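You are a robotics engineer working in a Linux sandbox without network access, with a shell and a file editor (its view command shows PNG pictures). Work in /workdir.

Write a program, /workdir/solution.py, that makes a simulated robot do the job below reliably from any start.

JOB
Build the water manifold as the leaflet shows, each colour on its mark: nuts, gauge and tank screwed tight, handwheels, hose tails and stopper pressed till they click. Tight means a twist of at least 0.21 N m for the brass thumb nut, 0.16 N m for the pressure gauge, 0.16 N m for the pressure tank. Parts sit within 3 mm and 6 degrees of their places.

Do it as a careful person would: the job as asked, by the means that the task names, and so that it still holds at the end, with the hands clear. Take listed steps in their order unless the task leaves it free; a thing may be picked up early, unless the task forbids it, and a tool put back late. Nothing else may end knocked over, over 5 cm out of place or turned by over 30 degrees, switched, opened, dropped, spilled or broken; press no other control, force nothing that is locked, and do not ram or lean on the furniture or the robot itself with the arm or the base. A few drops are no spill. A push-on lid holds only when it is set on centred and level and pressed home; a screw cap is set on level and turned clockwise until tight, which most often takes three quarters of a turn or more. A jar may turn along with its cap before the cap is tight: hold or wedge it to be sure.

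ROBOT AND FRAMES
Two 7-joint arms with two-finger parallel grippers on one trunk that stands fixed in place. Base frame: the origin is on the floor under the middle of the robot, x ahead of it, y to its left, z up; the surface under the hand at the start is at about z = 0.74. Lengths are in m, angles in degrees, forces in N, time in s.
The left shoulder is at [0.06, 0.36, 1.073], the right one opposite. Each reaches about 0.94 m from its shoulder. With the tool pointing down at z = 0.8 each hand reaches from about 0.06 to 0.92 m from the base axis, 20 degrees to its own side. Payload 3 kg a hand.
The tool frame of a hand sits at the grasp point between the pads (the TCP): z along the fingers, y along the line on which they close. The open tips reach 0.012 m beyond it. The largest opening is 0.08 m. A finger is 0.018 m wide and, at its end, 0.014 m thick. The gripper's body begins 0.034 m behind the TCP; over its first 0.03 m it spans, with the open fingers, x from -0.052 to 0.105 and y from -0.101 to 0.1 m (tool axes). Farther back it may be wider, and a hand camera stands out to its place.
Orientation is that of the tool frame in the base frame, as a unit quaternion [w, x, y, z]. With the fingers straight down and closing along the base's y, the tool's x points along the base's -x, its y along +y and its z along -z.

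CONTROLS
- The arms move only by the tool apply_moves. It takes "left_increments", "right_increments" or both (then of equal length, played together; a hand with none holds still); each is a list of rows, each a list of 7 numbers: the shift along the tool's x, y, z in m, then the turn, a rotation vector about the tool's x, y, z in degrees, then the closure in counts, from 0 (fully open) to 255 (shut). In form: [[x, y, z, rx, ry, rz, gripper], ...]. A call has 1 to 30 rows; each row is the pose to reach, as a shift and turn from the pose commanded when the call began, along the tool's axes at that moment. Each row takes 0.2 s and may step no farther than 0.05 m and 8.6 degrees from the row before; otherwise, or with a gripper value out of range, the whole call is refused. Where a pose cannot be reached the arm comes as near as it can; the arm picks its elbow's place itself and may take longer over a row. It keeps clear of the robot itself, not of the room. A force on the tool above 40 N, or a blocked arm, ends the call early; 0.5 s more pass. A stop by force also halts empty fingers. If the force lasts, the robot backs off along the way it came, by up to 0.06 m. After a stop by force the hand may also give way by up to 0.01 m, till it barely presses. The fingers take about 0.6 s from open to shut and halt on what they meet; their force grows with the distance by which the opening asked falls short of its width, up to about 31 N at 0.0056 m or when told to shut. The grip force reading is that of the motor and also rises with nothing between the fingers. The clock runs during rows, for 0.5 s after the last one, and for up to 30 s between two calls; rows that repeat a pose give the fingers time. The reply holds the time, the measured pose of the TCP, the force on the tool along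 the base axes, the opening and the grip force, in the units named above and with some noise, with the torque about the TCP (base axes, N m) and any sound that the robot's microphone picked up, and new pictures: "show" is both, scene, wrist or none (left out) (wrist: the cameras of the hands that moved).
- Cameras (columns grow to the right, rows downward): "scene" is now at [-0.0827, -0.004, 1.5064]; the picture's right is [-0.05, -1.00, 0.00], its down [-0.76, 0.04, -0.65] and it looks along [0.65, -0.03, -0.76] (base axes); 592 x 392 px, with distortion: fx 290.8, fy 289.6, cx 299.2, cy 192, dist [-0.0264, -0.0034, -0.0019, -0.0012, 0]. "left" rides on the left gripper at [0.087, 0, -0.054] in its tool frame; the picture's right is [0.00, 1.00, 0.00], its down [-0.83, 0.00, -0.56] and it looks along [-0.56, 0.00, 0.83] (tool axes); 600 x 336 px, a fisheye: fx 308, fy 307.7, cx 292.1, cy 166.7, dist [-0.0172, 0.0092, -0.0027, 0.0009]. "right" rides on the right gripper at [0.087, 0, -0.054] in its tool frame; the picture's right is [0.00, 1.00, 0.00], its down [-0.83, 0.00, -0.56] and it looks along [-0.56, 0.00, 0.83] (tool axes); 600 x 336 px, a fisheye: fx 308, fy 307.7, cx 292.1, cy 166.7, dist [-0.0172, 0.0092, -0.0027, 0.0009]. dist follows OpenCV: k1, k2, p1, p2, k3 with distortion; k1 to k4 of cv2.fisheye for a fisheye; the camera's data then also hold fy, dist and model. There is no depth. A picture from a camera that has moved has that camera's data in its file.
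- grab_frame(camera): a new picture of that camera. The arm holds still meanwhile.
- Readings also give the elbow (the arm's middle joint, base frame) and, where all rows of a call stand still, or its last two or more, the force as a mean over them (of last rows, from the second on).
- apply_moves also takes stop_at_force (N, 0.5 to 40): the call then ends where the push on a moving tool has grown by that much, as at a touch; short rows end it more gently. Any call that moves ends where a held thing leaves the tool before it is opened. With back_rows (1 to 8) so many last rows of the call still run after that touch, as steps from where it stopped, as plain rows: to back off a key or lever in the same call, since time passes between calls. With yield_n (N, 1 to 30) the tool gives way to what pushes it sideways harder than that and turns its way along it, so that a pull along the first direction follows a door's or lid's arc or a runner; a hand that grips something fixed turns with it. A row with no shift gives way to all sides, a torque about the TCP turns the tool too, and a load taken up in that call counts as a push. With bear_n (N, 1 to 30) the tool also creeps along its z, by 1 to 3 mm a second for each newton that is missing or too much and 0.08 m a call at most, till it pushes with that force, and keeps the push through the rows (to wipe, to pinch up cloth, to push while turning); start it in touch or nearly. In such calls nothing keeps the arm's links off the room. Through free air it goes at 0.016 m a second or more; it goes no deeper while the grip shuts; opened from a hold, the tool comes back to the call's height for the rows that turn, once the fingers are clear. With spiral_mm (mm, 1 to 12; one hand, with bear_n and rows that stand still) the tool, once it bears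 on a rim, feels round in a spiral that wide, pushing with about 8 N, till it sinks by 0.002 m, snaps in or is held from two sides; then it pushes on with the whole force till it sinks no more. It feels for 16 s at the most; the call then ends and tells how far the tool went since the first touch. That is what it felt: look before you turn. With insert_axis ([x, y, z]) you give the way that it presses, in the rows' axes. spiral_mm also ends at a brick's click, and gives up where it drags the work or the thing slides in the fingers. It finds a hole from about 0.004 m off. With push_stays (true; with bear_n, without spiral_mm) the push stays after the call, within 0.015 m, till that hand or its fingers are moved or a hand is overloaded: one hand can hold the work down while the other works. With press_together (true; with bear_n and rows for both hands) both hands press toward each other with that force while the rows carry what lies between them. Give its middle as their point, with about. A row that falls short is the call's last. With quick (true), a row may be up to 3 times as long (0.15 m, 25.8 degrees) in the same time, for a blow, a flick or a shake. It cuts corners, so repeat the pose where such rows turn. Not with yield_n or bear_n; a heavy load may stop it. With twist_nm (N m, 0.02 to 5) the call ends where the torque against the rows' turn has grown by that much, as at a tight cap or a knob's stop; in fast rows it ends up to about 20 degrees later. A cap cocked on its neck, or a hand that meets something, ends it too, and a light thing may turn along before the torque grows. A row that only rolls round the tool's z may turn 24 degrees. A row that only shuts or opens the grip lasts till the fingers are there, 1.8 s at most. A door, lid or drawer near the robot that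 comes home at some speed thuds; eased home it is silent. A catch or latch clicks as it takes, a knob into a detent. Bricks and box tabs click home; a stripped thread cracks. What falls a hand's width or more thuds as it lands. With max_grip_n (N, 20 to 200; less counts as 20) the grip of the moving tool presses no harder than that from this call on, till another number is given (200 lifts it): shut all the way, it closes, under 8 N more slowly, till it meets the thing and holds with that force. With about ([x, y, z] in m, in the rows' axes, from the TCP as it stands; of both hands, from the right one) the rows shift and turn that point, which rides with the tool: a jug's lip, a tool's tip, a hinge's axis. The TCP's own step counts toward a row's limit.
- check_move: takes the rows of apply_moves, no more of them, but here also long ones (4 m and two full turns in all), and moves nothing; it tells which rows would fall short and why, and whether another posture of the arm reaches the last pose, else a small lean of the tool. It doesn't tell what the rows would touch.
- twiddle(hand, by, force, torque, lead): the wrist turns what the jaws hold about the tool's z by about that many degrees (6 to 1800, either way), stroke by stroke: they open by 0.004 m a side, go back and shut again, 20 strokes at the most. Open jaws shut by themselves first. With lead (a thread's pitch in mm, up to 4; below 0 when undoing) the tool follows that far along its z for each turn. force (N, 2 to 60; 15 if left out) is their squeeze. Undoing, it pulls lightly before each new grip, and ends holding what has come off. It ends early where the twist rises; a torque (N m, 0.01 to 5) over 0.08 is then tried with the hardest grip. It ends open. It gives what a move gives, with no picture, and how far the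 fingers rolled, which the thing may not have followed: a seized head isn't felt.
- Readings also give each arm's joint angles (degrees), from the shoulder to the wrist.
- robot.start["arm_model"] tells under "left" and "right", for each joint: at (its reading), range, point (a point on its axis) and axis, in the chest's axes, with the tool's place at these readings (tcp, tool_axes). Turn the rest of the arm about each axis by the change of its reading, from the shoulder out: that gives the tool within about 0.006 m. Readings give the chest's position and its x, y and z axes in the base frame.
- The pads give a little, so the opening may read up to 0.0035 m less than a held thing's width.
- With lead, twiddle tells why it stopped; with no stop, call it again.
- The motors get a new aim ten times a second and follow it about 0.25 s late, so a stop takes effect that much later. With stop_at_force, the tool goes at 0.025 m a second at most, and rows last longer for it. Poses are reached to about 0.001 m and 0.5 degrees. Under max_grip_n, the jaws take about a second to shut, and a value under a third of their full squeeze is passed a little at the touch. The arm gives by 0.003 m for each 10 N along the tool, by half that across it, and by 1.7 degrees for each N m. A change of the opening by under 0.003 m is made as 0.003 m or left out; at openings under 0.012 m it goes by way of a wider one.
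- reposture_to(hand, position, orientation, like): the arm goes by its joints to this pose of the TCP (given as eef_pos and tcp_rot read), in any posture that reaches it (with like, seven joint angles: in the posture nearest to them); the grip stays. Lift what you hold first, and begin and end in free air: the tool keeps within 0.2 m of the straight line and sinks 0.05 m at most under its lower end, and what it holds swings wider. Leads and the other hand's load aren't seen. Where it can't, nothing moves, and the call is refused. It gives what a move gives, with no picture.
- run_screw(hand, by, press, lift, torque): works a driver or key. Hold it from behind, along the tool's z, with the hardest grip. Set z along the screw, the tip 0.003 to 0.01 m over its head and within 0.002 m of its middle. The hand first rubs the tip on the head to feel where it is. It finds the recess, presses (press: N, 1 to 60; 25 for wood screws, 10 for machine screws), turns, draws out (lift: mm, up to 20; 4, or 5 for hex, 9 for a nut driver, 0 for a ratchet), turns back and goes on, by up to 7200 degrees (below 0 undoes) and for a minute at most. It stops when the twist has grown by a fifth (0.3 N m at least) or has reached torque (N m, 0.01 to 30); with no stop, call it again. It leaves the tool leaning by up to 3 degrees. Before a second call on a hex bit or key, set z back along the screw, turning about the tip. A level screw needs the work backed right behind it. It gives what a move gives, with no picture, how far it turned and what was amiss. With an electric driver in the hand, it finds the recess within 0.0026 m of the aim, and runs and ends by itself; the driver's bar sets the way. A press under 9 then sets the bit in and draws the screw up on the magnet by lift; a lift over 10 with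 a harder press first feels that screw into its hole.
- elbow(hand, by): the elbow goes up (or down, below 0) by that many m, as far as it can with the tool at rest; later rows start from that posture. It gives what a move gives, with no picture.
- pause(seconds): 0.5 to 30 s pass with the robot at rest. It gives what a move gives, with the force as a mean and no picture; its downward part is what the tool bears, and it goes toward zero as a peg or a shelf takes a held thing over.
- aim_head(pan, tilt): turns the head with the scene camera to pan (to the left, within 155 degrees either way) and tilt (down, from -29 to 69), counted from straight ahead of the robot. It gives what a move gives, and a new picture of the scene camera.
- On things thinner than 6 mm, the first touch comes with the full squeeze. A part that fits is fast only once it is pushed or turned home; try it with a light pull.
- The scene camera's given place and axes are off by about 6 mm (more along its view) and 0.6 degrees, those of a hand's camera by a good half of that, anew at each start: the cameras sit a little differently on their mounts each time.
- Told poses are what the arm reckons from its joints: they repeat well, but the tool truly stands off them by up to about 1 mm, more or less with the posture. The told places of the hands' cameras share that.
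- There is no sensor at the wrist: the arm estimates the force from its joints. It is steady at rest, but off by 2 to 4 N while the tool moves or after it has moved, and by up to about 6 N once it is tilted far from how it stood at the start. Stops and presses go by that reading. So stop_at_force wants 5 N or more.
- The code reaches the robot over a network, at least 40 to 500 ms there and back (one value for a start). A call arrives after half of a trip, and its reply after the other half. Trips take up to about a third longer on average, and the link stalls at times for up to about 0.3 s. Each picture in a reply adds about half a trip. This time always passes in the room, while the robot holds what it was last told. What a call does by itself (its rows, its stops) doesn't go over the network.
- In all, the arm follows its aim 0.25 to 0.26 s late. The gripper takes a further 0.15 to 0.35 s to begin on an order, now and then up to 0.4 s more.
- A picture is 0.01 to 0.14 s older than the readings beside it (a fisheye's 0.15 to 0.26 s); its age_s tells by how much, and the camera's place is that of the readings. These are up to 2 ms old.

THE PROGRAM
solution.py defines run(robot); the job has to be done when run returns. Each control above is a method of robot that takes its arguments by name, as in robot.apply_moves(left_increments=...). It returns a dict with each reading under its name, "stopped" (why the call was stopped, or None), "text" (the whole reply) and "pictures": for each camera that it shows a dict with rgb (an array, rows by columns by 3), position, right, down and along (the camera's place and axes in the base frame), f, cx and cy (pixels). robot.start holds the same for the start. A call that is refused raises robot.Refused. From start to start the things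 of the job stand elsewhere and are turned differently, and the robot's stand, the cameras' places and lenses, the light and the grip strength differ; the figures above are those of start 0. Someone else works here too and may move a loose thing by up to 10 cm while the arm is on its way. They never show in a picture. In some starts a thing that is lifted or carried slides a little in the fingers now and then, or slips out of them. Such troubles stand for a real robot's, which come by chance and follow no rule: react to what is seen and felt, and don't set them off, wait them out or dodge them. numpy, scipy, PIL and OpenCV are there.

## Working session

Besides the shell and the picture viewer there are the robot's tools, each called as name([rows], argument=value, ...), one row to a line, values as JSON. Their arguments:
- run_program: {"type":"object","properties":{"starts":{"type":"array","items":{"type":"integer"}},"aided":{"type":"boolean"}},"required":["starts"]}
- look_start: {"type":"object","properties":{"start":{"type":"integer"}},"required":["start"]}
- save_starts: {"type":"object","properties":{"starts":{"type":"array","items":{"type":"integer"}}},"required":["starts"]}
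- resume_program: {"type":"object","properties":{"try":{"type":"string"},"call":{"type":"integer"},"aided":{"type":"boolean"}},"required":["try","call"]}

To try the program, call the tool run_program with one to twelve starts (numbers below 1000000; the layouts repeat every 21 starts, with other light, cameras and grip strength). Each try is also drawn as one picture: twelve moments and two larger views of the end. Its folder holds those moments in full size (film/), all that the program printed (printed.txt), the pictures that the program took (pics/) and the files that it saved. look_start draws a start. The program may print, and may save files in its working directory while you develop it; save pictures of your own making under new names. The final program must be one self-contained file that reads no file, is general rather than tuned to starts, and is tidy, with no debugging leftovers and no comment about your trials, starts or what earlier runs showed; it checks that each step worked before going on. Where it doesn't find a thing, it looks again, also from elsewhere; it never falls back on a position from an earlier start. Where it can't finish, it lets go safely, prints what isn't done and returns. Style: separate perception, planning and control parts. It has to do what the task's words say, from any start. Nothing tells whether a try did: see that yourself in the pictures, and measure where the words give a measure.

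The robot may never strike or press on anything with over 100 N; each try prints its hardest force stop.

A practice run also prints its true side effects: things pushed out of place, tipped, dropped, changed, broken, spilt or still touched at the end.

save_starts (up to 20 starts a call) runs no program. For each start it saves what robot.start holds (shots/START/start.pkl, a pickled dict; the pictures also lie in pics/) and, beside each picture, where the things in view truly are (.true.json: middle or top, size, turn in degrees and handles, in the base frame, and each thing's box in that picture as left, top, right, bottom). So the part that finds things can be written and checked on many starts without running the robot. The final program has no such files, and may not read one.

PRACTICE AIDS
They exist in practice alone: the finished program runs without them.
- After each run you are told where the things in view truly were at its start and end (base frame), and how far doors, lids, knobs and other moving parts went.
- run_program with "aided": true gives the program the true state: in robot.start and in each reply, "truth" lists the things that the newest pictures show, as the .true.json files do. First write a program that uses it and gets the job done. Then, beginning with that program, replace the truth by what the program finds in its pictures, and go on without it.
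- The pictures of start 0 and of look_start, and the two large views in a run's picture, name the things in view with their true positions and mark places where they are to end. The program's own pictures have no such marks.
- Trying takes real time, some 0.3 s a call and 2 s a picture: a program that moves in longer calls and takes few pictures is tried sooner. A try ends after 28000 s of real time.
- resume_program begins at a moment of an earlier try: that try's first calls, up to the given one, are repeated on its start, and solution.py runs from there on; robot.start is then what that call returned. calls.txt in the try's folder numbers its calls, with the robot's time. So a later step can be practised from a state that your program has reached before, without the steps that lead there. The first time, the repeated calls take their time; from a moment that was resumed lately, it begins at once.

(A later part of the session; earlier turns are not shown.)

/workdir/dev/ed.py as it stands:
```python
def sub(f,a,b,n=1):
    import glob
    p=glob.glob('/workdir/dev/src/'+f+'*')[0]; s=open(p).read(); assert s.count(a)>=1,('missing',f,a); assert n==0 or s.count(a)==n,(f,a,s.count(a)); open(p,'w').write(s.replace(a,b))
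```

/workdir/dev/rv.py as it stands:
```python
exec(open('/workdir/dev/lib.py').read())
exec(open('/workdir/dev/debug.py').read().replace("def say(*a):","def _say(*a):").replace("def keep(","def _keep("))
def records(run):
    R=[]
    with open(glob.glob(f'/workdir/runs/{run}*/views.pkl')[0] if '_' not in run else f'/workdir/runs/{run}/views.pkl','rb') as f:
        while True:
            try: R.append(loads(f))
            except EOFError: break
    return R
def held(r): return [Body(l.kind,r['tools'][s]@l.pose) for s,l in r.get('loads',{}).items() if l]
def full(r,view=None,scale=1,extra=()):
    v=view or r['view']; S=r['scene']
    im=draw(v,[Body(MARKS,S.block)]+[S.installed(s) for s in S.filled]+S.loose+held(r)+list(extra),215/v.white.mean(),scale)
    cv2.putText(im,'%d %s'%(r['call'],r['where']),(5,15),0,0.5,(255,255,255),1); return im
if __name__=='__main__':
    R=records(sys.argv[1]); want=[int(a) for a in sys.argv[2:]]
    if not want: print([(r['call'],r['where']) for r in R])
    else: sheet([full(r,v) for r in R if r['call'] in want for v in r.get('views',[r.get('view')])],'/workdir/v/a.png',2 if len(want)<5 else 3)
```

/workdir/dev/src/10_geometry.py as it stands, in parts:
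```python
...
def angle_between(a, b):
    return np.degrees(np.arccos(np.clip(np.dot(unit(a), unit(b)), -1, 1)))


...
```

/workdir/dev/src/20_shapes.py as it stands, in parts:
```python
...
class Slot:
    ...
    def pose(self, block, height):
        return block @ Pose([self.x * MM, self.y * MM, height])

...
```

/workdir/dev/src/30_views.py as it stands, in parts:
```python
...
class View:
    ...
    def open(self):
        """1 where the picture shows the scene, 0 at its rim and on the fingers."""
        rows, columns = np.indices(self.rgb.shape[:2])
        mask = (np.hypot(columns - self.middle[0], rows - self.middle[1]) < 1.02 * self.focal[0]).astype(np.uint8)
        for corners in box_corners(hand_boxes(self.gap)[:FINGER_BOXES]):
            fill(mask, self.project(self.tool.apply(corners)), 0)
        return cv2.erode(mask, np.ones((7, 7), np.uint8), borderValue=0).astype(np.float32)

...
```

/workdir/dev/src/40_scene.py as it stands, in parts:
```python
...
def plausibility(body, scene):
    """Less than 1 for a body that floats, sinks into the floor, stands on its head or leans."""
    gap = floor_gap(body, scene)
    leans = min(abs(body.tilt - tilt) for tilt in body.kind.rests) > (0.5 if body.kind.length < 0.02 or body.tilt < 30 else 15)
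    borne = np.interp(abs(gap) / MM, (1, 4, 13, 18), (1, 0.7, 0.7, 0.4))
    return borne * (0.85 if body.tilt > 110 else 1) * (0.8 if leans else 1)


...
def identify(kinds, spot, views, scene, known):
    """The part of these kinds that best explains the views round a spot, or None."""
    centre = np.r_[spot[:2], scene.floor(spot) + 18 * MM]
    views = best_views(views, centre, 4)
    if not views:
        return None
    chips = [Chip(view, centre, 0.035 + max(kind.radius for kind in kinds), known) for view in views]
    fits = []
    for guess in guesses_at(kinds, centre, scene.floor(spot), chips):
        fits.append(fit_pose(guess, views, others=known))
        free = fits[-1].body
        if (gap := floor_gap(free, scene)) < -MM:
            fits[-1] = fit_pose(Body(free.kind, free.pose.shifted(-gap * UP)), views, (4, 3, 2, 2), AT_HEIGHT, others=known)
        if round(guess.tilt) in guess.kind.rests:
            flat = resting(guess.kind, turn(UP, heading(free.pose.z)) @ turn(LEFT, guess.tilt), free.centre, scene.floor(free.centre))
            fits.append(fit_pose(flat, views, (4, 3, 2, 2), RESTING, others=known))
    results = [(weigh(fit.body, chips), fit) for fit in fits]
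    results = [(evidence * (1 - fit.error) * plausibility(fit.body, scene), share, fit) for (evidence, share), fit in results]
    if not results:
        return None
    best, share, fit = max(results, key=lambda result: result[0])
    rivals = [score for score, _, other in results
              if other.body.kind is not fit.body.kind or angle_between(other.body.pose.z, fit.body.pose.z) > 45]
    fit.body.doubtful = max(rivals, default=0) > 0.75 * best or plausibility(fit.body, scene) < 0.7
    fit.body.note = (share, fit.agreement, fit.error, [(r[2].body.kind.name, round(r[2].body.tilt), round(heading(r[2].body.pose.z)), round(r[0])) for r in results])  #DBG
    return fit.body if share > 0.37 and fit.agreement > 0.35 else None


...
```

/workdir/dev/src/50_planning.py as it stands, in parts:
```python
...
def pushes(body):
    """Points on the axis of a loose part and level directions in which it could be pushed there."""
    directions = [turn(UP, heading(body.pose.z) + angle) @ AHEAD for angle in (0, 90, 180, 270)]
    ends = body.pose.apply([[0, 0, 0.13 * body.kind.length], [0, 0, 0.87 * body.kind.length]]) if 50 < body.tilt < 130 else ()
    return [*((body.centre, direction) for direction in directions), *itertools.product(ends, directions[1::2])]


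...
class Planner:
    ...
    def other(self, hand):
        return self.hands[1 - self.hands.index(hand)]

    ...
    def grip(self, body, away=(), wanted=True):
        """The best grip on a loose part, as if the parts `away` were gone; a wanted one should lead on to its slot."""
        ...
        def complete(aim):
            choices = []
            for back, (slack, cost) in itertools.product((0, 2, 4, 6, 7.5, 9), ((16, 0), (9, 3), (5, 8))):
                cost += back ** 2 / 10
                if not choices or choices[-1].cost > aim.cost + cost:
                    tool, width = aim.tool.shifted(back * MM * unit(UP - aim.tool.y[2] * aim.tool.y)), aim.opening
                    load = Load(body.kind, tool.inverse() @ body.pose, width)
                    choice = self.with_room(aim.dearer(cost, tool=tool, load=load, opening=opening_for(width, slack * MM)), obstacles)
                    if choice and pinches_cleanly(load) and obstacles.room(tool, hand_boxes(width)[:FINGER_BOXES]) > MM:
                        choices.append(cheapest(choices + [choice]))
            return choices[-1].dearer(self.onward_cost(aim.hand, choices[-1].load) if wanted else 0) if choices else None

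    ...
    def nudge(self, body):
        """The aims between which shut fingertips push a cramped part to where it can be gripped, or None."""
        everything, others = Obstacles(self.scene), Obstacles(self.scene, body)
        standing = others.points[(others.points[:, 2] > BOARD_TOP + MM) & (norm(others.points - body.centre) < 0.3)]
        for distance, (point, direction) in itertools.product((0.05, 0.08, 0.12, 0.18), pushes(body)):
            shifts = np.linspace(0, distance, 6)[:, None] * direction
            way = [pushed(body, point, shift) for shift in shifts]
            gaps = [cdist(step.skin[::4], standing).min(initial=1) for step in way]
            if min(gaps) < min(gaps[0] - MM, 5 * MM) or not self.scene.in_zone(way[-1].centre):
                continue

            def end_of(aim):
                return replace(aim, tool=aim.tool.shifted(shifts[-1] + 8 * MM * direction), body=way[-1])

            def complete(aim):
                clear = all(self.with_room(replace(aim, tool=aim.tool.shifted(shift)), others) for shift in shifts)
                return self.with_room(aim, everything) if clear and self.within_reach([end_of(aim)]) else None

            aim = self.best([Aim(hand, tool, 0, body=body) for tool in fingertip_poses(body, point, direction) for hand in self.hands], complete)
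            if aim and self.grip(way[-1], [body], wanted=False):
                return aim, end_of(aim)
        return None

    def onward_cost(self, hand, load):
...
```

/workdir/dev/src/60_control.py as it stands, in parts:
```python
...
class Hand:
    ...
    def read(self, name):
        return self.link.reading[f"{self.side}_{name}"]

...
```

```bash
cd /workdir; head -330 dev/src/60_control*
```

```text
# ======================================================================================
# Control: the hands
# ======================================================================================

class Setback(Exception):
    """An action failed in a way that can be made good. `spot` is where things may have moved."""

    def __init__(self, hand, reason, spot=None):
        super().__init__(reason)
        self.hand, self.spot = hand, spot


class Dropped(Setback):
    """The held part has left the hand."""


class Unfinished(Exception):
    """The job cannot be taken any further."""


class Link:
    """The robot, its newest readings and the number of clicks that it has heard."""

    def __init__(self, robot):
        self.robot, self.reading, self.clicks = robot, robot.start, 0

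    def call(self, control, **arguments):
        self.reading = getattr(self.robot, control)(**arguments)
        sounds = [line for line in self.reading["text"].splitlines() if line.startswith("heard")]
        self.clicks += any("snap" in sound or "click" in sound for sound in sounds)
        log_call(control, arguments, self.reading)  #DBG
        return self.reading["stopped"] or ""


class Hand:
    """One arm with its gripper and camera. Its poses are true ones: the calibration is allowed for."""

    MOST_ROWS = 30

    def __init__(self, side, link):
        start = link.reading
        self.side, self.link, self.load, self.unreached = side, link, None, None
        self.outward = 1 if side == "left" else -1
        self.chain = Chain(start["arm_model"][side], Pose(start["chest position"], np.transpose(start["chest axes"])))
        self.calibration = Calibration(self.chain)
        self.opening = self.gap
        self.camera = self.told_tool.inverse() @ self.view().told

    def read(self, name):
        return self.link.reading[f"{self.side}_{name}"]

    @property
    def joints(self):
        return np.radians(self.read("joint angles"))

    @property
    def gap(self):
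        return self.read("finger_gap")

    @property
    def told_tool(self):
        return Pose(self.read("eef_pos"), Rotation.from_quat(np.roll(self.read("tcp_rot"), -1)).as_matrix())

    @property
    def tool(self):
        return self.calibration.deflection(self.joints) @ self.told_tool @ self.calibration.fingers

    @property
    def held(self):
        return Body(self.load.kind, self.tool @ self.load.pose)

    def view(self):
        return View(self.link.reading["pictures"][self.side], self.side, self.joints, self.told_tool, self.gap).calibrate(self.calibration)

    def rows(self, origin, poses):
        rows, previous = [], np.zeros(3)
        for pose in poses:
            rotation = np.degrees(Rotation.from_matrix(origin.R.T @ pose.R).as_rotvec())
            previous = min(rotation, rotation - 360 * unit(rotation), key=lambda vector: norm(vector - previous))
            rows.append([*origin.local(pose.p).tolist(), *previous.tolist(), int(round(255 * (1 - self.opening / WIDEST_OPENING)))])
        return {f"{self.side}_increments": rows}

    def can_follow(self, poses):
        rows = self.rows(self.tool, poses[::-(len(poses) // self.MOST_ROWS + 1)][::-1])
        reply = self.link.robot.check_move(**rows)
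        log_check(rows, reply)  #DBG
        return not any("fall short" in key for key in reply)

    def command(self, control, **arguments):
        """Uses a control of the robot; returns why it stopped early, if it did."""
        stopped, self.unreached = self.link.call(control, **arguments), None
        if self.load and ("left the tool" in stopped or self.gap < 4 * MM):
            lost, self.load = self.held, None
            raise Dropped(self, f"the {lost.kind.name} slipped out of the hand", lost.centre)
        return stopped

    def follow(self, poses, show="none", **options):
        """Plays the poses as rows; returns why the robot stopped early, if it did."""
        origin, stopped = self.unreached or self.tool, ""
        while poses and not stopped:
            batch, poses = poses[:self.MOST_ROWS], poses[self.MOST_ROWS:]
            stopped = self.command("apply_moves", **self.rows(origin, batch), show="none" if poses else show, **options)
            origin = batch[-1]
        return stopped

    def go(self, poses, **options):
        if self.follow(poses, **options) or not self.tool.is_near(poses[-1], 8 * MM, 3):
            raise Setback(self, "the arm did not get to its pose", self.tool.p)

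    def swing_to(self, pose, joints):
        """Goes to the pose by the arm's joints, in the posture nearest to these angles."""
        orientation = np.roll(Rotation.from_matrix(pose.R).as_quat(), 1).tolist()
        try:
            self.command("reposture_to", hand=self.side, position=pose.p.tolist(), orientation=orientation, like=np.degrees(joints).tolist())
        except self.link.robot.Refused as refusal:
            say("REFUSED", refusal)  #DBG
            return False
        return True

    def look(self, poses=()):
        """Goes along the poses and takes a picture at rest."""
        poses = list(poses) or [self.tool]
        self.go(poses + poses[-1:] * 2, show="wrist")
        return self.view()

    def settle(self, goal):
        for tolerance in (MM, 0.7 * MM):
            if not self.tool.is_near(goal, tolerance, 0.7):
                self.go(line(self.tool, goal) + [goal])

    def feel(self, goal, force, step):
        """Moves towards the goal until something pushes back with this force; tells whether it did."""
        stopped = self.follow(line(self.unreached or self.tool, goal, step), stop_at_force=force)
        if not stopped and norm(self.tool.p - goal.p) > 1.5 * MM:
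            self.unreached = goal   # rows count from the pose that the arm was last told
        return bool(stopped)

    def feel_for_hole(self):
        self.follow([self.tool] * 2, bear_n=12, spiral_mm=4, insert_axis=(-UP @ self.tool.R).tolist())
        self.relax()

    def relax(self):
        """Ends whatever push the arm keeps up: a stop by force makes it hold the pose that it has."""
        self.feel(self.tool.shifted(2 * MM * UP), 0.5, 0.5 * MM)

    def set_opening(self, opening, **options):
        self.opening = opening
        self.follow([self.tool] * 2, **options)

    def take(self, aim):
        """Shuts on a part at the aim, which the pads centre between them."""
        self.set_opening(0, max_grip_n=200)
        if not -5 * MM < self.gap - aim.load.width < 3 * MM:
            self.set_opening(aim.opening)
            raise Setback(self, f"the fingers missed the {aim.load.kind.name}", aim.tool.p)
        self.load = replace(aim.load, pose=aim.load.pose.shifted(self.tool.local(aim.tool.p) * [1, 0, 1]))

    def let_go(self, opening, distance):
        self.load, self.opening = None, opening
        self.go([self.tool] * 2 + line(self.tool, self.tool.backed(distance), 20 * MM))

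    def roll(self, degrees, opening, **options):
        """Sets the fingers, then rolls the tool about its z; returns how far it rolled."""
        start, before, self.opening = self.tool, self.joints, opening
        angles = np.linspace(0, degrees, int(np.ceil(abs(degrees) / ROW_ROLL)) + 1)
        stopped = self.follow([start] + [start.turned(turn(start.z, angle)) for angle in angles], **options)
        return self.chain.roll_range(before)[1] - self.chain.roll_range(self.joints)[1] if stopped else degrees

    def tighten(self, torque, pitch):
        """Turns what lies between the fingers clockwise; tells whether its twist rose to the torque."""
        stopped = self.command("twiddle", hand=self.side, by=180, force=25, torque=torque, lead=pitch / MM)
        self.opening = self.gap
        return "rose to the torque" in stopped


# ======================================================================================
# Control: the job
# ======================================================================================

SEAT_TOLERANCE = 2.5 * MM
TWIST_GUARD = 0.35         # N m at which a long stroke ends early


class Assembler:
    """Takes each part through the actions that its state calls for, and makes setbacks good."""

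    MOST_ACTIONS, MOST_SURVEYS = 24, 4

    def __init__(self, robot):
        self.link = Link(robot)
        self.hands = [Hand(side, self.link) for side in SIDES]
        self.scene = self.planner = self.aim = None
        self.done, self.turned, self.clicks_before, self.surveys = [], {}, 0, 0

    def build(self):
        self.survey()
        for slot in SLOTS:
            checkpoint(self, slot)  #DBG
            self.install(slot)

    def install(self, slot):
        self.planner.start_afresh()
        for _ in range(self.MOST_ACTIONS):
            try:
                if slot not in self.scene.filled:
                    self.advance(slot)
                elif self.finish(slot):
                    self.done.append(slot)
                    return
            except Setback as setback:
                self.recover(setback)
        raise Unfinished(f"the {slot} did not go home")

    def advance(self, slot):
        hand = next((hand for hand in self.hands if hand.load), None)
        if hand is None:
            self.fetch(slot.kind)
        elif hand.load.kind is slot.kind and (aim := self.planner.seating(hand, hand.load)):
            self.seat(aim, slot)
        elif hand.load.kind is slot.kind and (aims := self.planner.hand_over(hand, hand.load)):
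            self.hand_over(*aims)
        else:
            self.set_down(hand)

    def recover(self, setback):
        count_setback(setback)  #DBG
        hand = setback.hand
        if self.aim and not isinstance(setback, Dropped):
            self.planner.refuse(self.aim)
        self.aim = None
        try:
            hand.follow(line(hand.tool, hand.tool.shifted(0.05 * UP) if hand.load else hand.tool.backed(0.05), 15 * MM))
            if setback.spot is not None:
                self.search(setback.spot)
        except Setback as second:
            say("SETBACK in recovery", second)  #DBG
            if isinstance(second, Dropped):
                self.recover(second)

    # ---- Moving about

    def travel(self, hand, goal, alone=True, then=()):
        """The rows to a goal, checked with the robot; the other hand first makes room unless both are needed."""
        if alone:
            self.park(self.hands[1 - self.hands.index(hand)])
        obstacles = self.scene and Obstacles(self.scene)
        poses = route(hand, goal, obstacles)
        if poses and not keeps_posture(hand, [*poses, *then], self.scene):
            self.reposture(hand, goal, obstacles)
            poses = route(hand, goal, obstacles)
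        if poses is None or not hand.can_follow([*poses, *then]):
            raise Setback(hand, "the arm cannot get there")
        return poses

    @staticmethod
    def reposture(hand, goal, obstacles):
        """Brings the arm into its elbow-up posture: over the goal if it can, else where it is."""
        rise = line(hand.tool, aloft(hand, hand.tool))
        if not hand.tool.is_near(rise[-1], 5 * MM, 5):
            if not hand.can_follow(rise):
                return
            hand.go(rise)
        poses = [aloft(hand, goal), hand.tool]
        for pose, joints, solved in zip(poses, *hand.chain.solve(poses)):
            if solved and (not obstacles or swings_clear(hand, joints, obstacles)) and hand.swing_to(pose, joints):
                return

    def park(self, hand):
        goal = parking_pose(hand)
        if not hand.tool.is_near(goal, 0.02, 10):
            hand.go(self.travel(hand, goal, alone=False))

    def hover(self, aim, goal):
        """Takes the hand to a pose short of its aim and returns its view from there."""
        self.aim = aim
        say("aim", describe(aim))  #DBG
        view = aim.hand.look(self.travel(aim.hand, goal, then=[aim.tool]))
        keep(self, view, aim)  #DBG
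        return view

    # ---- Looking

    def views_from(self, hand, poses):
        views = []
        for pose in poses:
            try:
                views.append(hand.look(self.travel(hand, pose)))
            except Setback as setback:
                say("SETBACK in looking", setback)  #DBG
                if isinstance(setback, Dropped):
                    raise
        return views

    def survey(self):
        """Looks over the whole bench and finds everything anew; the first time it also calibrates the cameras."""
        while self.surveys < self.MOST_SURVEYS:
            overviews = [view for hand in self.hands for view in self.views_from(hand, [overview_pose(hand, self.surveys)])]
            attempt, self.surveys = self.surveys, self.surveys + 1
            block = find_block(overviews)
            if block is None:
                continue
            views = [view for hand in self.hands[::-1] for view in self.views_from(hand, survey_poses(hand, block, attempt))]
            if self.take_in(views, block):
                return self.look_again([body for body in self.scene.loose if body.doubtful])
        raise Unfinished("the bench does not show what is needed")

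    def take_in(self, views, block):
        close = [view for view in views if norm(view.pose.p - block.p) < 0.36]
        calibrations = {hand.side: hand.calibration for hand in self.hands}
        if {view.side for view in close} != set(SIDES):
            return False
        if self.scene:
            fit = fit_marks(self.scene, block, close, FLAT)
        else:
            fit = calibrate(calibrations, close, block)
            for side, calibration in calibrations.items():
                calibration.learn_fingers([view.calibrate(calibration) for view in views if view.side == side])
        say("survey agreement", round(fit.agreement, 2), fit.body.pose.p, heading(fit.body.pose.x))  #DBG
        views = [view.calibrate(calibrations[view.side]) for view in views]
        block = fit.body.pose
        board = fit.agreement > 0.5 and find_board(views, block)
        leaflet = board and find_leaflet(views, board)
        if not leaflet:
            return False
        self.scene = Scene(block, board, leaflet, self.scene.filled if self.scene else [])
        self.planner = Planner(self.scene, self.hands)
        find_parts(self.scene, views)
        keep_survey(self, views)  #DBG
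```

```bash
cd /workdir; tail -n +331 dev/src/60_control*; cat dev/debug.py dev/build.py dev/x2.py
```

```text
        return True

    def look_round(self, spot):
        return [view for aim in self.planner.lookouts(spot) for view in self.views_from(aim.hand, [aim.tool])]

    def search(self, spot):
        """Looks round a spot from two sides and brings the scene up to date."""
        if views := self.look_round(spot):
            if not follow_block(self.scene, views) and norm((spot - self.scene.block.p)[:2]) < 0.2:
                return self.survey()
            forget_moved(self.scene, views)
            find_parts(self.scene, views)
            keep_survey(self, views)  #DBG

    def look_again(self, bodies):
        """Finds these loose parts anew, from close by."""
        for body in bodies:
            if body in self.scene.loose and self.planner.lookouts(body.centre):
                self.scene.loose.remove(body)
                self.search(body.centre)

    # ---- Handling

    def fetch(self, kind):
        aim = self.planner.fetch(kind)
        if aim is None:
            self.look_again([body for body in self.scene.loose if body.kind is kind])
            aim = self.planner.fetch(kind)
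        if aim is None:
            nudge = next(filter(None, (self.planner.nudge(body) for body in self.scene.loose if body.kind is kind)), None)
            return self.push(*nudge) if nudge else self.survey()
        hand, wanted = aim.hand, aim.body.kind is kind
        hand.opening = aim.opening
        view = self.hover(aim, aim.tool.backed(HOVER))
        body = confirm(aim.body, view, self.scene)
        self.scene.loose.remove(aim.body)
        if body is None:
            self.aim = None
            raise Setback(hand, f"the {aim.body.kind.name} has moved", aim.body.centre)
        self.scene.loose.append(body)
        if moved := forget_moved(self.scene, [view]):
            self.aim = None
            raise Setback(hand, f"the {moved[0].kind.name} has moved", moved[0].centre)
        if aim := self.planner.grip(body, wanted=wanted):
            self.pick_up(aim)

    def push(self, start, end):
        hand, start.hand.opening = start.hand, 0
        self.hover(start, start.tool.backed(HOVER))
        if hand.feel(start.tool, 9, 5 * MM):
            raise Setback(hand, "the hand met something", start.tool.p)
        self.scene.loose.remove(start.body)
        hand.feel(end.tool, 8, 4 * MM)
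        clear = hand.tool.shifted(5 * MM * unit(start.tool.p - end.tool.p))
        hand.follow([clear] + line(clear, clear.backed(HOVER), 20 * MM))
        self.search(end.body.centre)

    def pick_up(self, aim):
        self.aim, hand = aim, aim.hand
        say("pick", describe(aim))  #DBG
        hand.opening = aim.opening
        hand.go(self.travel(hand, aim.tool.backed(HOVER), then=[aim.tool]) + [aim.tool.backed(0.045)] * 2)
        self.reach_in(aim)
        self.scene.loose.remove(aim.body)
        hand.go(line(hand.tool, hand.tool.shifted(0.03 * UP), 8 * MM))

    @staticmethod
    def reach_in(aim):
        hand = aim.hand
        if not hand.feel(aim.tool, 9, 5 * MM):
            hand.settle(aim.tool)
        elif not hand.tool.is_near(aim.tool, 3 * MM, 3):
            raise Setback(hand, "the hand met something", aim.tool.p)
        hand.take(aim)

    def hand_over(self, give, take):
        giver, taker = give.hand, take.hand
        views = [self.hover(give, give.tool)]
        self.aim, taker.opening = take, take.opening
        views.append(taker.look(self.travel(taker, take.tool.backed(HOVER), alone=False, then=[take.tool])))
        keep(self, views[-1], take)  #DBG
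        giver.load = see_load(giver.load, views)
        take = replace(take, tool=giver.held.pose @ take.load.pose.inverse())
        taker.go(line(taker.tool, take.tool.backed(0.05)) + [take.tool.backed(0.05)])
        self.reach_in(take)
        giver.let_go(give.opening, HOVER)

    def set_down(self, hand):
        aim = self.planner.resting_place(hand, hand.load)
        if aim is None:
            raise Unfinished(f"there is no free place for the {hand.load.kind.name}")
        hand.load = see_load(hand.load, [self.hover(aim, aim.tool.shifted(0.03 * UP))])
        goal = aim.body.pose @ hand.load.pose.inverse()
        hand.go(line(hand.tool, goal.shifted(0.012 * UP)))
        hand.feel(goal.shifted(-8 * MM * UP), 5, 1.5 * MM)
        self.scene.loose.append(hand.held)
        hand.let_go(aim.opening, 0.05)

    def seat(self, aim, slot):
        hand, kind = aim.hand, slot.kind
        self.clicks_before, self.turned[slot] = self.link.clicks, 0
        view = self.hover(aim, aim.tool.shifted((kind.touch - kind.entered + 15 * MM) * UP))
        for attempt in range(3):
            self.line_up(hand, slot, view)
            if kind.is_tippy:
                self.touch_rim(hand, slot)
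            for force in (7, 13):
                if not self.has_entered(hand, slot):
                    hand.feel(self.holding(hand, slot, kind.entered - 6 * MM), force, 2 * MM)
            if not self.has_entered(hand, slot):
                keep(self, hand.look(), aim)  #DBG
                if misjudged := self.height_of(hand, slot) > kind.touch + 1.2 * MM:
                    self.learn_from_touch(hand, slot)
                if attempt or not misjudged:
                    hand.feel_for_hole()
            if self.has_entered(hand, slot):
                if kind.is_tippy:
                    self.start_thread(hand, slot)
                self.scene.filled.append(slot)
                return hand.let_go(aim.opening, 0.035)
            rise = max(kind.touch + 12 * MM - self.height_of(hand, slot), 5 * MM)
            view = hand.look(line(hand.tool, hand.tool.shifted(rise * UP), 8 * MM))
            keep(self, view, aim)  #DBG
        raise Setback(hand, f"the {kind.name} did not go in")

    def line_up(self, hand, slot, view):
        """Brings the held part just over its slot, by where the view shows the two."""
        for _ in range(3):
            hand.load = see_load(hand.load, [view])
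            if not follow_block(self.scene, [view], [hand.held]):
                self.aim = None
                raise Setback(hand, "the block has moved", self.scene.block.p)
            goal = self.holding(hand, slot, slot.kind.touch + 4 * MM)
            if hand.tool.is_near(goal.shifted((hand.tool.p[2] - goal.p[2]) * UP), 3 * MM, 0.3 if slot.kind is PLATE else 3):
                break
            view = hand.look(line(hand.tool, goal.shifted(4 * MM * UP)))
            keep(self, view, self.aim)  #DBG
        hand.settle(goal)

    def touch_rim(self, hand, slot):
        """Stands the held part beside its shallow hole for a moment, to know at what height it meets the block."""
        aside = 11 * MM * np.sign(slot.x) * self.scene.block.x
        hand.go([self.holding(hand, slot, 5 * MM).shifted(aside)] * 2)
        if hand.feel(self.holding(hand, slot, -7 * MM).shifted(aside), 7, 1.5 * MM):
            self.learn_from_touch(hand, slot)
        hand.go([self.holding(hand, slot, 4 * MM).shifted(aside)] * 2)
        hand.settle(self.holding(hand, slot, 4 * MM))

    def learn_from_touch(self, hand, slot):
        """Shifts the load along the camera's line of sight, which a view leaves least sure, to where it touches."""
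        excess = np.clip(self.height_of(hand, slot) - slot.kind.touch, -4 * MM, 4 * MM)
        sight = hand.load.pose.apply(slot.kind.middle) - hand.camera.p
        say("touch excess %.1f" % (excess / MM))  #DBG
        hand.load = replace(hand.load, pose=hand.load.pose.shifted(sight * excess / max(-hand.tool.R[2] @ sight, 0.7 * norm(sight))))

    def holding(self, hand, slot, height):
        """The pose of the hand that holds its part upright over the slot, with the foot at this height."""
        place, part = slot.pose(self.scene.block, height), hand.held.pose
        if slot.kind is PLATE:
            axes = place.R @ turn(UP, 180 * (part.x @ place.x < 0))
        else:
            axes = swing(part.z, UP) @ part.R
        return Pose(place.p, axes) @ hand.load.pose.inverse()

    def height_of(self, hand, slot):
        return hand.held.pose.p[2] - self.scene.block.p[2]

    def has_entered(self, hand, slot):
        kind = slot.kind
        say("height %.1f entered %.1f off" % (self.height_of(hand, slot) / MM, kind.entered / MM), (hand.held.pose.p - slot.pose(self.scene.block, 0).p)[:2] / MM)  #DBG
        return self.height_of(hand, slot) < kind.entered + min((kind.touch - kind.entered) / 2, 4 * MM)

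    def start_thread(self, hand, slot):
        """Screws the held part in by a first stroke, and tries with a light pull whether the thread has caught."""
        start, axis = hand.tool, hand.held.pose.p
        stroke = [start.turned(turn(-UP, angle), axis).shifted(-slot.kind.pitch * angle / 360 * UP)
                  for angle in np.linspace(0, FIRST_STROKE, int(FIRST_STROKE / ROW_TURN) + 2)]
        hand.follow([pose.shifted(-1.5 * MM * UP) for pose in stroke[:-1]] + stroke[-1:], twist_nm=TWIST_GUARD)
        self.turned[slot] = FIRST_STROKE
        rest = hand.tool
        hand.feel(rest.shifted(5 * MM * UP), 6, MM)
        say("pull rise %.1f" % ((hand.tool.p[2] - rest.p[2]) / MM), "sank %.1f" % ((start.p[2] - rest.p[2]) / MM))  #DBG
        if hand.tool.p[2] > rest.p[2] + 3 * MM:
            raise Setback(hand, f"the thread of the {slot.kind.name} did not catch")
        hand.go([rest])

    # ---- Making fast

    def finish(self, slot):
        """Presses or screws home a part that is in its slot; tells whether it then sits as it should."""
        kind = slot.kind
        height, width, _ = kind.grips[0] if kind.turns else (0, 0, 0)
        tcp, opening = (height + 2) * MM, opening_for(width * MM, 10 * MM)
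        if not kind.turns:
            tcp, opening = kind.length + FINGER_REACH, 0
        aim = self.planner.over(slot, kind.seated + tcp, opening)
        if aim is None:
            raise Unfinished(f"no hand gets at the {slot}")
        aim.hand.opening = opening
        proud = self.inspect(slot, self.hover(aim, aim.tool.backed(0.05)))
        if kind.turns:
            tight = self.screw(aim.hand, slot, tcp, opening)
            return self.inspect(slot, aim.hand.look(line(aim.hand.tool, aim.hand.tool.backed(0.05)))) < SEAT_TOLERANCE and tight
        if kind.clicks:
            return self.press(aim.hand, slot, tcp, (34, 38))
        return proud < SEAT_TOLERANCE or self.press(aim.hand, slot, tcp, (14,))

    def inspect(self, slot, view):
        """How far the part stands proud of its seat; a part that does not show there is looked for from elsewhere."""
        follow_block(self.scene, [view])
        proud = height_in_slot(slot, [view], self.scene)
        keep(self, view, self.aim)  #DBG
        if proud is not None:
            return proud
        spot = slot.pose(self.scene.block, 0).p
        views = self.look_round(spot)
        if views and follow_block(self.scene, views) and height_in_slot(slot, views, self.scene) is None:
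            self.scene.filled.remove(slot)
        raise Setback(self.aim.hand, f"the {slot.kind.name} does not show in its place", spot)

    def press(self, hand, slot, tcp, forces):
        """Presses with the shut fingertips until the part clicks; tells whether it did or else feels seated."""
        seat = Pose(slot.pose(self.scene.block, slot.kind.seated + tcp).p, hand.tool.R)
        hand.go(line(hand.tool, seat.backed(0.014)))
        hand.feel(seat.backed(-4 * MM), 6, 2 * MM)
        say("press from %.1f" % ((hand.tool.p[2] - seat.p[2]) / MM))  #DBG
        for force in forces:
            if self.link.clicks == self.clicks_before or not slot.kind.clicks:
                hand.feel(seat.backed(-0.016), force, MM)
                say("press to %.1f" % ((hand.tool.p[2] - seat.p[2]) / MM), self.link.clicks - self.clicks_before)  #DBG
        proud = hand.tool.p[2] - seat.p[2]
        hand.go(line(hand.tool, seat.backed(0.025)))
        return self.link.clicks > self.clicks_before or proud < (0.5 * MM if slot.kind.clicks else SEAT_TOLERANCE)

    def screw(self, hand, slot, tcp, opening):
        """Runs the part down its thread in long strokes, then tightens it; tells whether it took the torque."""
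        kind = slot.kind
        while True:
            to_go = 360 * kind.turns - 60 - self.turned[slot]
            hand.roll(hand.chain.roll_range(hand.joints)[0], opening)
            height = max(kind.entered - kind.pitch * self.turned[slot] / 360, kind.seated)
            goal = Pose(slot.pose(self.scene.block, height + tcp).p, tool_axes(spin_of(hand.tool.R))) @ hand.calibration.fingers
            if not hand.tool.is_near(goal, 5 * MM, 5):
                hand.go(line(hand.tool, goal.backed(0.03)))
                if hand.feel(goal, 9, 5 * MM):
                    raise Setback(hand, f"the fingers met the {kind.name}")
            hand.settle(goal)
            if to_go < 30:
                break
            stroke = min(to_go, hand.chain.roll_range(hand.joints)[1])
            rolled = hand.roll(stroke, 0, twist_nm=TWIST_GUARD, max_grip_n=20)
            self.turned[slot] += rolled if rolled == stroke else to_go
        return any(hand.tighten(kind.torque + margin, kind.pitch) for margin in (0.06, 0.06, 0.06, 0.04, 0.02))

    # ---- Leaving

    def leave(self):
        """Puts down what is still held and takes both hands clear of the work."""
        for hand in self.hands:
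            for action in (self.set_down, self.park) if hand.load else (self.park,):
                try:
                    action(hand)
                except (Setback, Unfinished) as trouble:
                    print(f"The {hand.side} hand could not get clear: {trouble}.")


def run(robot):
    assembler = Assembler(robot)
    assembler = resume(assembler, robot)  #DBG
    try:
        assembler.build()
    except (Unfinished, Setback, robot.Refused) as trouble:
        print(f"Stopped: {trouble}.")
    assembler.leave()
    left = [str(slot) for slot in SLOTS if slot not in assembler.done]
    print("Not done: " + "; ".join(left) + "." if left else "The manifold is built.")

# ---- development only
import pickle, time, io, os, traceback
T0 = time.time()
NOW = [0.0, 0]
np.set_printoptions(precision=2, suppress=True, linewidth=220)
def say(*a):
    with open('log.txt', 'a') as f: print('%4d %5.0f' % (NOW[1], NOW[0]), *a, file=f)
SKIP = ('hardest press', 'left_', 'right_', 'time_s', 'chest', 'head pan', 'left joints allow', 'right joints allow', 'stops so far', '{', 'stopped', 'truth')
TRUTH = [None]
def log_call(control, a, r):
    NOW[0] = r['time_s']; NOW[1] += 1
    if r.get('truth'): TRUTH[0] = r['truth']
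    k = a.get('hand') or ('left' if 'left_increments' in a else 'right')
    ex = [l[:160] for l in r['text'].split('\n') if l and not l.startswith(SKIP)]
    opts = {x: y for x, y in a.items() if 'incr' not in x and x not in ('show', 'hand', 'insert_axis')}
    R = Rotation.from_quat(np.roll(r[k + '_tcp_rot'], -1)).as_matrix()
    with open('calls.log', 'a') as f:
        print(NOW[1], r['time_s'], round(time.time() - T0), k[0], control, len(a.get(k + '_increments', [])), opts, r[k + '_eef_pos'], 'spin %.1f tilt %.1f' % (spin_of(R), angle_between(R[:, 2], -UP)), 'gap', r[k + '_finger_gap'], 'F', r[k + '_wrist_force'], 'T', r[k + '_wrist_torque'], 'q', r[k + '_joint angles'], 'elb', r[k + '_elbow'], (r['stopped'] or '')[:140], ex, file=f)
    if ex or (r['stopped'] and 'as much as was asked' not in r['stopped']): say('   >', control, opts, (r['stopped'] or '')[:140], ex)
def log_check(rows, r):
    NOW[1] += 1
    if any('fall short' in k for k in r): say('   check:', r['text'][:400].replace('\n', ' | '))
def describe(a):
    return '%s %s (%.3f %.3f %.3f) spin %.0f tilt %.0f open %.0f cost %.0f' % (a.hand.side[0].upper(), a.body.kind.name + ' t%.0f y%.0f' % (a.body.tilt, heading(a.body.pose.z)) if a.body else '', *a.tool.p, spin_of(a.tool.R), slant_of(a.tool), a.opening * 1000, a.cost)
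def _table():
    t = {'c:' + k: v for k, v in globals().items() if isinstance(v, type) and v.__module__ == Pose.__module__}
    t.update({'k:' + k.name: k for k in ROUND_PARTS + [PLATE, MARKS, BLOCK]}); t.update({'s:%d' % i: s for i, s in enumerate(SLOTS)}); return t
class _P(pickle.Pickler):
    def persistent_id(s, o):
        if hasattr(o, 'apply_moves') and not isinstance(o, type): return 'robot'
        return s.ids.get(id(o))
    def reducer_override(s, o):
        if isinstance(o, (View, Body)):
            return (object.__new__, (type(o),), {k: v for k, v in o.__dict__.items() if k not in ('odds', 'shades', 'open', 'skin')})
        return NotImplemented
def dumps(o, f):
    p = _P(f, 4); p.ids = {id(v): k for k, v in _table().items()}; p.dump(o)
def loads(f, robot=None):
    u = type('U', (pickle.Unpickler,), {'persistent_load': lambda s, i: robot if i == 'robot' else _table()[i]})(f); return u.load()
def _lean(scene):
    s = Scene(scene.block, scene.board, scene.leaflet, list(scene.filled)); s.loose = [Body(b.kind, b.pose) for b in scene.loose]; return s
def keep(job, view, aim):
    with open('views.pkl', 'ab') as f:
        dumps(dict(call=NOW[1], where=traceback.extract_stack(limit=3)[0].name + '/' + traceback.extract_stack(limit=2)[0].name, view=view, scene=_lean(job.scene), loads={h.side: h.load for h in job.hands}, tools={h.side: h.tool for h in job.hands}, tool=aim and aim.tool, body=aim and aim.body, truth=TRUTH[0]), f)
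def keep_survey(job, views):
    say('scene:', ' | '.join('%s %s t%.0f y%.0f' % (b.kind.name, (b.centre * 1000).round().astype(int), b.tilt, heading(b.pose.z)) for b in job.scene.loose), 'MISSING', [k.name for k in job.scene.missing()])
    with open('views.pkl', 'ab') as f: dumps(dict(call=NOW[1], where='survey', views=views, scene=_lean(job.scene), truth=TRUTH[0]), f)
def checkpoint(job, slot):
    say('=====', slot, 'real %.0f' % (time.time() - T0))
    reading = job.link.reading; job.link.reading = None
    with open('ckpt_%d.pkl' % NOW[1], 'wb') as f: dumps((job, NOW[1]), f)
    job.link.reading = reading
    if STOP_AT and STOP_AT in slot.kind.name: raise Unfinished('stop')
def resume(job, robot):
    if not RESUME: return job
    with open(RESUME, 'rb') as f: job, NOW[1] = loads(f, robot)
    job.link.reading = robot.start; job.build = lambda: [(checkpoint(job, s), job.install(s)) for s in SLOTS if s not in job.done]
    return job
SETBACKS = [0]
def count_setback(setback):
    say('SETBACK', setback); SETBACKS[0] += 1
    if SETBACKS[0] > MAXSET: raise Unfinished('too many setbacks (dev)')
"""build.py dev [resume=path] [stop=name] [extra=file] | release"""
import sys,glob,re
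opts=dict(a.split('=') for a in sys.argv[2:])
src=''.join(open(f).read() for f in sorted(glob.glob('/workdir/dev/src/*.py')))
if sys.argv[1]=='release':
    src='\n'.join(l for l in src.split('\n') if not l.endswith('#DBG'))
else:
    src+=open('/workdir/dev/debug.py').read()+'RESUME, STOP_AT, MAXSET = %r, %r, %s\n'%(opts.get('resume'),opts.get('stop'),opts.get('maxset',99))
    if 'resume' in opts: src=src.replace('    assembler = Assembler(robot)\n','    assembler = None\n')
    if 'extra' in opts: src+=open(opts['extra']).read()
compile(src,'solution.py','exec'); open(opts.get('out','/workdir/solution.py'),'w').write(src); print(len(src.split('\n')),'lines')
def _build(self):
    self.survey()
    for slot in SLOTS[-2:]:
        checkpoint(self, slot)
        self.install(slot)
Assembler.build = _build
```

```bash
cd /workdir; cat dev/t_last.py dev/t_det2.py dev/t_why.py dev/ed.py; git add -A dev/src >/dev/null 2>&1; git commit -qm "ctx6 start" ; git log --oneline | head
```

```text
exec(open('/workdir/dev/t_plan.py').read().split("if __name__")[0])
ALL=SLOTS[:]
for st in map(int,sys.argv[1:]):
    S=load_scene(st); C=chains(pickle.load(open(f'/workdir/shots/{st}/start.pkl','rb'))); H=[FakeHand(k,C[k]) for k in SIDES]
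    S.loose=[b for b in S.loose if b.kind in (GAUGE,TANK)]; S.filled=ALL[:-2]; SLOTS[:]=ALL[-2:]
    print('==',st); t=time.time(); print('  ',simulate(S,H,True),'%.0fs'%(time.time()-t))
"""t_det2.py RUN... : redo the first survey's detection offline and compare with the truth"""
exec(open('/workdir/dev/rv.py').read().split("if __name__")[0])
import json
def truth_of(st):
    TT={}
    for f in glob.glob(f'/workdir/shots/{st}/pics/*.true.json'):
        d=json.load(open(f)); d=d if isinstance(d,list) else d.get('things',d)
        for t in d: TT[(t['name'],tuple(t['centre']))]=t
    return list(TT.values())
for run in sys.argv[1:]:
    if run.isdigit(): st=int(run); L,V,S=scene_of(st)
    else: r=records(run)[0]; S,V=r['scene'],r['views']; S.loose=[]; st=int(run.split('start')[1])%21
    T=truth_of(st); t=time.time(); find_parts(S,V)
    print('==',run,'%.0fs'%(time.time()-t),'missing',[k.name for k in S.missing()])
    for b in S.loose:
        k=b.kind.name.split()[-1]; c=[t for t in T if k in t['name']]; ok=True
        if c:
            t=min(c,key=lambda t:norm(b.centre-t['centre'])); ok=norm(b.centre-t['centre'])<0.004 and abs(b.tilt-t['tilt'])<10
        if not ok or b.doubtful: print('   ','ok ' if ok else 'BAD','doubt' if b.doubtful else '     ',b.kind.name,versus(b,T),'pl %.2f'%plausibility(b,S),np.round(b.note[:3],2),[(a[0].split()[-1][:4],)+a[1:] for a in b.note[3]] if not ok else '')
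    if not S.missing(): pickle.dump([(b.kind.name,b.pose.p,b.pose.R) for b in S.loose]+[(n,p.p,p.R) for n,p in (('block',S.block),('board',S.board),('leaflet',S.leaflet))],open(f'/workdir/dev/scene{st}.pkl','wb'))
exec(open('/workdir/dev/t_plan.py').read().split("if __name__")[0])
import collections
def setup(st,upto):
    S=load_scene(st); C=chains(pickle.load(open(f'/workdir/shots/{st}/start.pkl','rb'))); H=[FakeHand(k,C[k]) for k in SIDES]
    for slot in SLOTS:
        if upto in slot.kind.name: break
        S.filled.append(slot); S.loose.remove(next(b for b in S.loose if b.kind is slot.kind))
    return S,H,Planner(S,H)
def top(S,body,tools=(),half=0.13,size=400):
    im=np.full((size,size,3),90,np.uint8); c=body.centre
    def uv(p): return np.column_stack([size/2-(p[:,1]-c[1])/half*size/2,size/2-(p[:,0]-c[0])/half*size/2]).astype(int)
    for b in S.bodies()+[Body(BOARD_RIM,S.board)]:
        for so in b.kind.solids:
            P=b.pose.apply(so.skin); P=P[P[:,2]<0.86]
            for u,v in uv(P): 
                if 0<=u<size and 0<=v<size: cv2.circle(im,(u,v),1,[int(x) for x in COL[so.colour]] if so.colour!=GREY else (200,200,200),-1)
    for t,o in tools:
        for cs in box_corners(hand_boxes(o)[[0,3,6,10]]): cv2.polylines(im,[cv2.convexHull(uv(t.apply(cs)).astype(np.int32))],True,(0,255,0))
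    return im
def why(S,H,P,body):
    print(body.kind.name,body.centre,'tilt %.0f yaw %.0f'%(body.tilt,heading(body.pose.z)),'low %.1f'%((body.skin[:,2]-S.floor(body.skin)).min()*1000),'under',[o.kind.name for o in S.loose if o is not body and lies_on(o,body)])
    O=Obstacles(S,body); aims=[Aim(h,t,w) for t,w in grip_poses(body) for h in H]; R=P.within_reach(aims); print('  poses',len(aims),'in reach',len(R)); rows=[]
    for a in R:
        best=max((O.room(a.tool.backed(b*MM),swept_hand(opening_for(a.opening,5*MM))),b) for b in (0,2,4,6,7.5)); t=a.tool.backed(best[1]*MM); load=Load(body.kind,t.inverse()@body.pose,a.opening)
        rows.append((best[0],a.hand.side[0],round(angle_between(load.pose.z,-UP)),round(slant_of(t)),round(a.opening*1000),best[1],pinches_cleanly(load),round(O.room(t,hand_boxes(a.opening)[:6])*1000,1),t))
    rows.sort(key=lambda r:-r[0])
    for r in [r for r in rows if r[6]][:3]+[r for r in rows if not r[6]][:2]: print('   room %.1f'%(r[0]*1000),*r[1:8])
    g=P.grip(body); print('  ->',g and desc(g))
    return top(S,body,[(g.tool,g.opening)] if g else [])
if __name__=='__main__':
    ims=[]
    for st,name,p in eval(sys.argv[1]):
        S,H,P=setup(st,name); S0=load_scene(st); b=min((b for b in S.loose if name in b.kind.name),key=lambda b:norm(b.centre[:2]-p)); print('==',st,end=' '); ims.append(why(S,H,P,b))
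    sheet(ims,'/workdir/v/a.png',4)
def sub(f,a,b,n=1):
    import glob
    p=glob.glob('/workdir/dev/src/'+f+'*')[0]; s=open(p).read(); assert s.count(a)>=1,('missing',f,a); assert n==0 or s.count(a)==n,(f,a,s.count(a)); open(p,'w').write(s.replace(a,b))bash: git: command not found
bash: git: command not found
```

```bash
cd /workdir; cp -r dev/src dev/src_v16; cat > /tmp/e1.py <<'EOF'
exec(open('/workdir/dev/ed.py').read())
sub('40','''    rivals = [score for score, _, other in results
              if other.body.kind is not fit.body.kind or angle_between(other.body.pose.z, fit.body.pose.z) > 45]
    fit.body.doubtful = max(rivals, default=0) > 0.75 * best or plausibility(fit.body, scene) < 0.7
''','''    rivals = [score for score, _, other in results if other.body.kind is not fit.body.kind]
    fit.body.doubtful = max(rivals, default=0) > 0.75 * best or plausibility(fit.body, scene) < 0.6 or fit.body.tilt > 120
''')
sub('40','(0.85 if body.tilt > 110 else 1)','(0.75 if body.tilt > 110 else 1)')
sub('50','''        for distance, (point, direction) in itertools.product((0.05, 0.08, 0.12, 0.18), pushes(body)):
            shifts''','''        choices = []
        for distance, (point, direction) in itertools.product((0.05, 0.08, 0.12, 0.18), pushes(body)):
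            shifts''')
sub('50','''            if aim and self.grip(way[-1], [body], wanted=False):
                return aim, end_of(aim)
        return None
''','''            if aim and (grip := self.grip(way[-1], [body], wanted=False)):
                choices.append((grip.cost + aim.cost / 2 + 100 * distance, aim, end_of(aim)))
        return min(choices, key=lambda choice: choice[0])[1:] if choices else None
''')
EOF
python3 /tmp/e1.py; python3 dev/build.py dev maxset=12; cat dev/t_plan.py; export OMP_NUM_THREADS=1; (python3 dev/t_det2.py 016_start2 016_start8 016_start9 016_start11 016_start12 016_start14 > /tmp/det.txt 2>&1 &) ; time python3 dev/t_last.py 6 12; cat /tmp/det.txt
```

```text
2297 lines
exec(open('/workdir/dev/lib.py').read())
class FakeHand:
    def __init__(s,side,chain):
        s.side,s.chain,s.load,s.gap=side,chain,None,0.08; s.outward=1 if side=='left' else -1
        s.camera=Pose([0.087,0,-0.054],axes_from([-0.5627,0,0.8267],[-0.8267,0,-0.5627])); s.park()
    def go(s,p): s.tool=p; s.joints=s.chain.solve([p])[0][0]
    def park(s): s.go(parking_pose(s))
def desc(a): return '%s (%.2f %.2f %.3f) spin %.0f tilt %.0f open %.0f cost %.0f'%(a.hand.side[0].upper(),*a.tool.p,spin_of(a.tool.R),slant_of(a.tool),a.opening*1000,a.cost)
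def simulate(S,H,verbose=True):
    P=Planner(S,H); stats=dict(ho=0,relay=0,fail=[],rows=0)
    def travel(h,goal):
        r=route(h,goal,Obstacles(S))
        if r is None: print('      NO ROUTE',h.side,h.tool.p,goal.p,Obstacles(S).room(h.tool,hand_boxes(h.gap)),Obstacles(S).room(goal,hand_boxes(h.gap))); stats['fail'].append('route')
        else:
            stats['rows']+=len(r)
            for a,b in zip([h.tool]+r,r):
                ang=np.degrees(Rotation.from_matrix(a.R.T@b.R).magnitude()); d=norm(a.p-b.p)
                assert d<0.0495 and (ang<8.55 or (ang<23.9 and d<1e-9 and angle_between(a.z,b.z)<1e-2)),(ang,d)
            assert r[-1].is_near(goal,1e-6,0.01)
            if not h.chain.solve(r)[1].all(): J,ok=h.chain.solve(r); print('      path leaves the reach',h.side,h.tool.p,goal.p,ok.astype(int),np.degrees(J[~ok][len(J[~ok])//2]).round())
        h.go(goal)
    for slot in SLOTS:
        P.start_afresh(); log=[]; t0=time.time(); odd=False
        for it in range(12):
            h=next((h for h in H if h.load),None)
            if h is None:
                a=P.fetch(slot.kind)
                if a is None:
                    t1=time.time(); n=next(filter(None,(P.nudge(b) for b in S.loose if b.kind is slot.kind)),None); odd=True
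                    if not n: log.append('NO GRIP'); break
                    log.append('PUSH %.0fs '%(time.time()-t1)+desc(n[0])+' by %s yaw %.0f>%.0f'%((n[1].tool.p-n[0].tool.p)*1000,heading(n[0].body.pose.z),heading(n[1].body.pose.z))); S.loose.remove(n[0].body); S.loose.append(n[1].body); continue
                log.append('pick %s t%.0f slant %.0f '%('' if a.body.kind is slot.kind else a.body.kind.name,a.body.tilt,angle_between(a.load.pose.z,-UP))+desc(a))
                a.hand.gap=a.opening; travel(a.hand,a.tool.backed(HOVER)); S.loose.remove(a.body); a.hand.load=a.load; a.hand.gap=a.load.width; a.hand.go(a.tool.shifted(0.025*UP)); P.other(a.hand).park()
                odd|=slant_of(a.tool)>20 or a.opening-a.load.width<0.012
            elif h.load.kind is slot.kind and (a:=P.seating(h,h.load)):
                log.append('seat '+desc(a)); travel(h,a.tool.shifted(UP*(slot.kind.touch-slot.kind.entered+0.015))); h.load=None; S.filled.append(slot); h.go(a.tool.backed(0.05)); odd|=slant_of(a.tool)>8
                k=slot.kind
                if k.clicks or k.turns:
                    o=P.over(slot,k.seated+k.length+FINGER_REACH,0) if k.clicks else P.over(slot,k.seated+k.grips[0][0]*MM+0.002,k.grips[0][1]*MM+0.01)
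                    if o is None: log.append('NO FASTEN'); odd=True
                break
            elif h.load.kind is slot.kind and (m:=P.hand_over(h,h.load)):
                log.append('over '+desc(m[0])+' > '+desc(m[1])); travel(h,m[0].tool); travel(m[1].hand,m[1].tool.backed(0.05)); h.load=None; h.park(); m[1].hand.load=m[1].load; m[1].hand.go(m[1].tool); m[1].hand.gap=m[1].load.width; stats['ho']+=1
            else:
                a=P.resting_place(h,h.load); odd=True
                if a is None: log.append('NO REST'); break
                log.append('rest t%.0f '%a.body.tilt+desc(a)); travel(h,a.tool.shifted(0.02*UP)); h.load=None; S.loose.append(a.body); h.go(a.tool.backed(HOVER)); stats['relay']+=1
        if slot not in S.filled:
            stats['fail'].append(slot.kind.name); S.filled.append(slot); odd=True
            for h in H: h.load=None
            w=[b for b in S.loose if b.kind is slot.kind]
            if w and 'NO GRIP' in log: print('   ',[(b.centre,b.tilt,heading(b.pose.z)) for b in w]); S.loose.remove(w[0])
        if verbose or odd: print('  %-16s %.1fs'%(slot.kind.name,time.time()-t0),' | '.join(log))
    return stats
if __name__=='__main__':
    for st in map(int,sys.argv[2:]) if sys.argv[2:] else STARTS:
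        S=load_scene(st); C=chains(pickle.load(open(f'/workdir/shots/{st}/start.pkl','rb'))); H=[FakeHand(k,C[k]) for k in SIDES]
        print('==',st); t=time.time(); print('  ',simulate(S,H,sys.argv[1]=='v'),'%.0fs'%(time.time()-t))
== 6
  pressure gauge   0.8s pick  t0 slant 0 L (0.76 0.02 0.787) spin -45 tilt 0 open 57 cost 5 | seat L (0.58 -0.21 0.838) spin -63 tilt 0 open 55 cost 7
  pressure tank    20.1s PUSH 14s R (0.81 -0.12 0.772) spin -1 tilt 15 open 0 cost 7 by [ -2.28 -87.97   0.  ] yaw 89>89 | pick  t90 slant 90 R (0.81 -0.28 0.767) spin 89 tilt 15 open 66 cost 31 | over R (0.50 0.00 0.950) spin 90 tilt 45 open 60 cost 0 > L (0.50 0.02 0.970) spin 90 tilt 45 open 64 cost 0 | seat L (0.61 0.05 0.876) spin 38 tilt 0 open 64 cost 0
   {'ho': 1, 'relay': 0, 'fail': [], 'rows': 80} 21s
== 12
  pressure gauge   0.3s pick  t0 slant 0 L (0.67 0.16 0.787) spin -45 tilt 0 open 57 cost 3 | seat L (0.54 0.12 0.838) spin -47 tilt 0 open 55 cost 0
  pressure tank    24.6s PUSH 16s R (0.69 -0.10 0.771) spin 19 tilt 0 open 0 cost 3 by [ 18.84 -54.85   0.  ] yaw 109>109 | pick  t90 slant 130 R (0.74 -0.22 0.766) spin -71 tilt 40 open 66 cost 39 | over R (0.42 0.00 0.950) spin -90 tilt 65 open 60 cost 1 > L (0.42 0.03 0.961) spin -0 tilt 65 open 64 cost 1 | seat L (0.54 -0.14 0.876) spin -69 tilt 0 open 64 cost 5
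   {'ho': 1, 'relay': 0, 'fail': [], 'rows': 81} 25s
real	0m46.430s
user	0m40.881s
sys	0m5.115s
```

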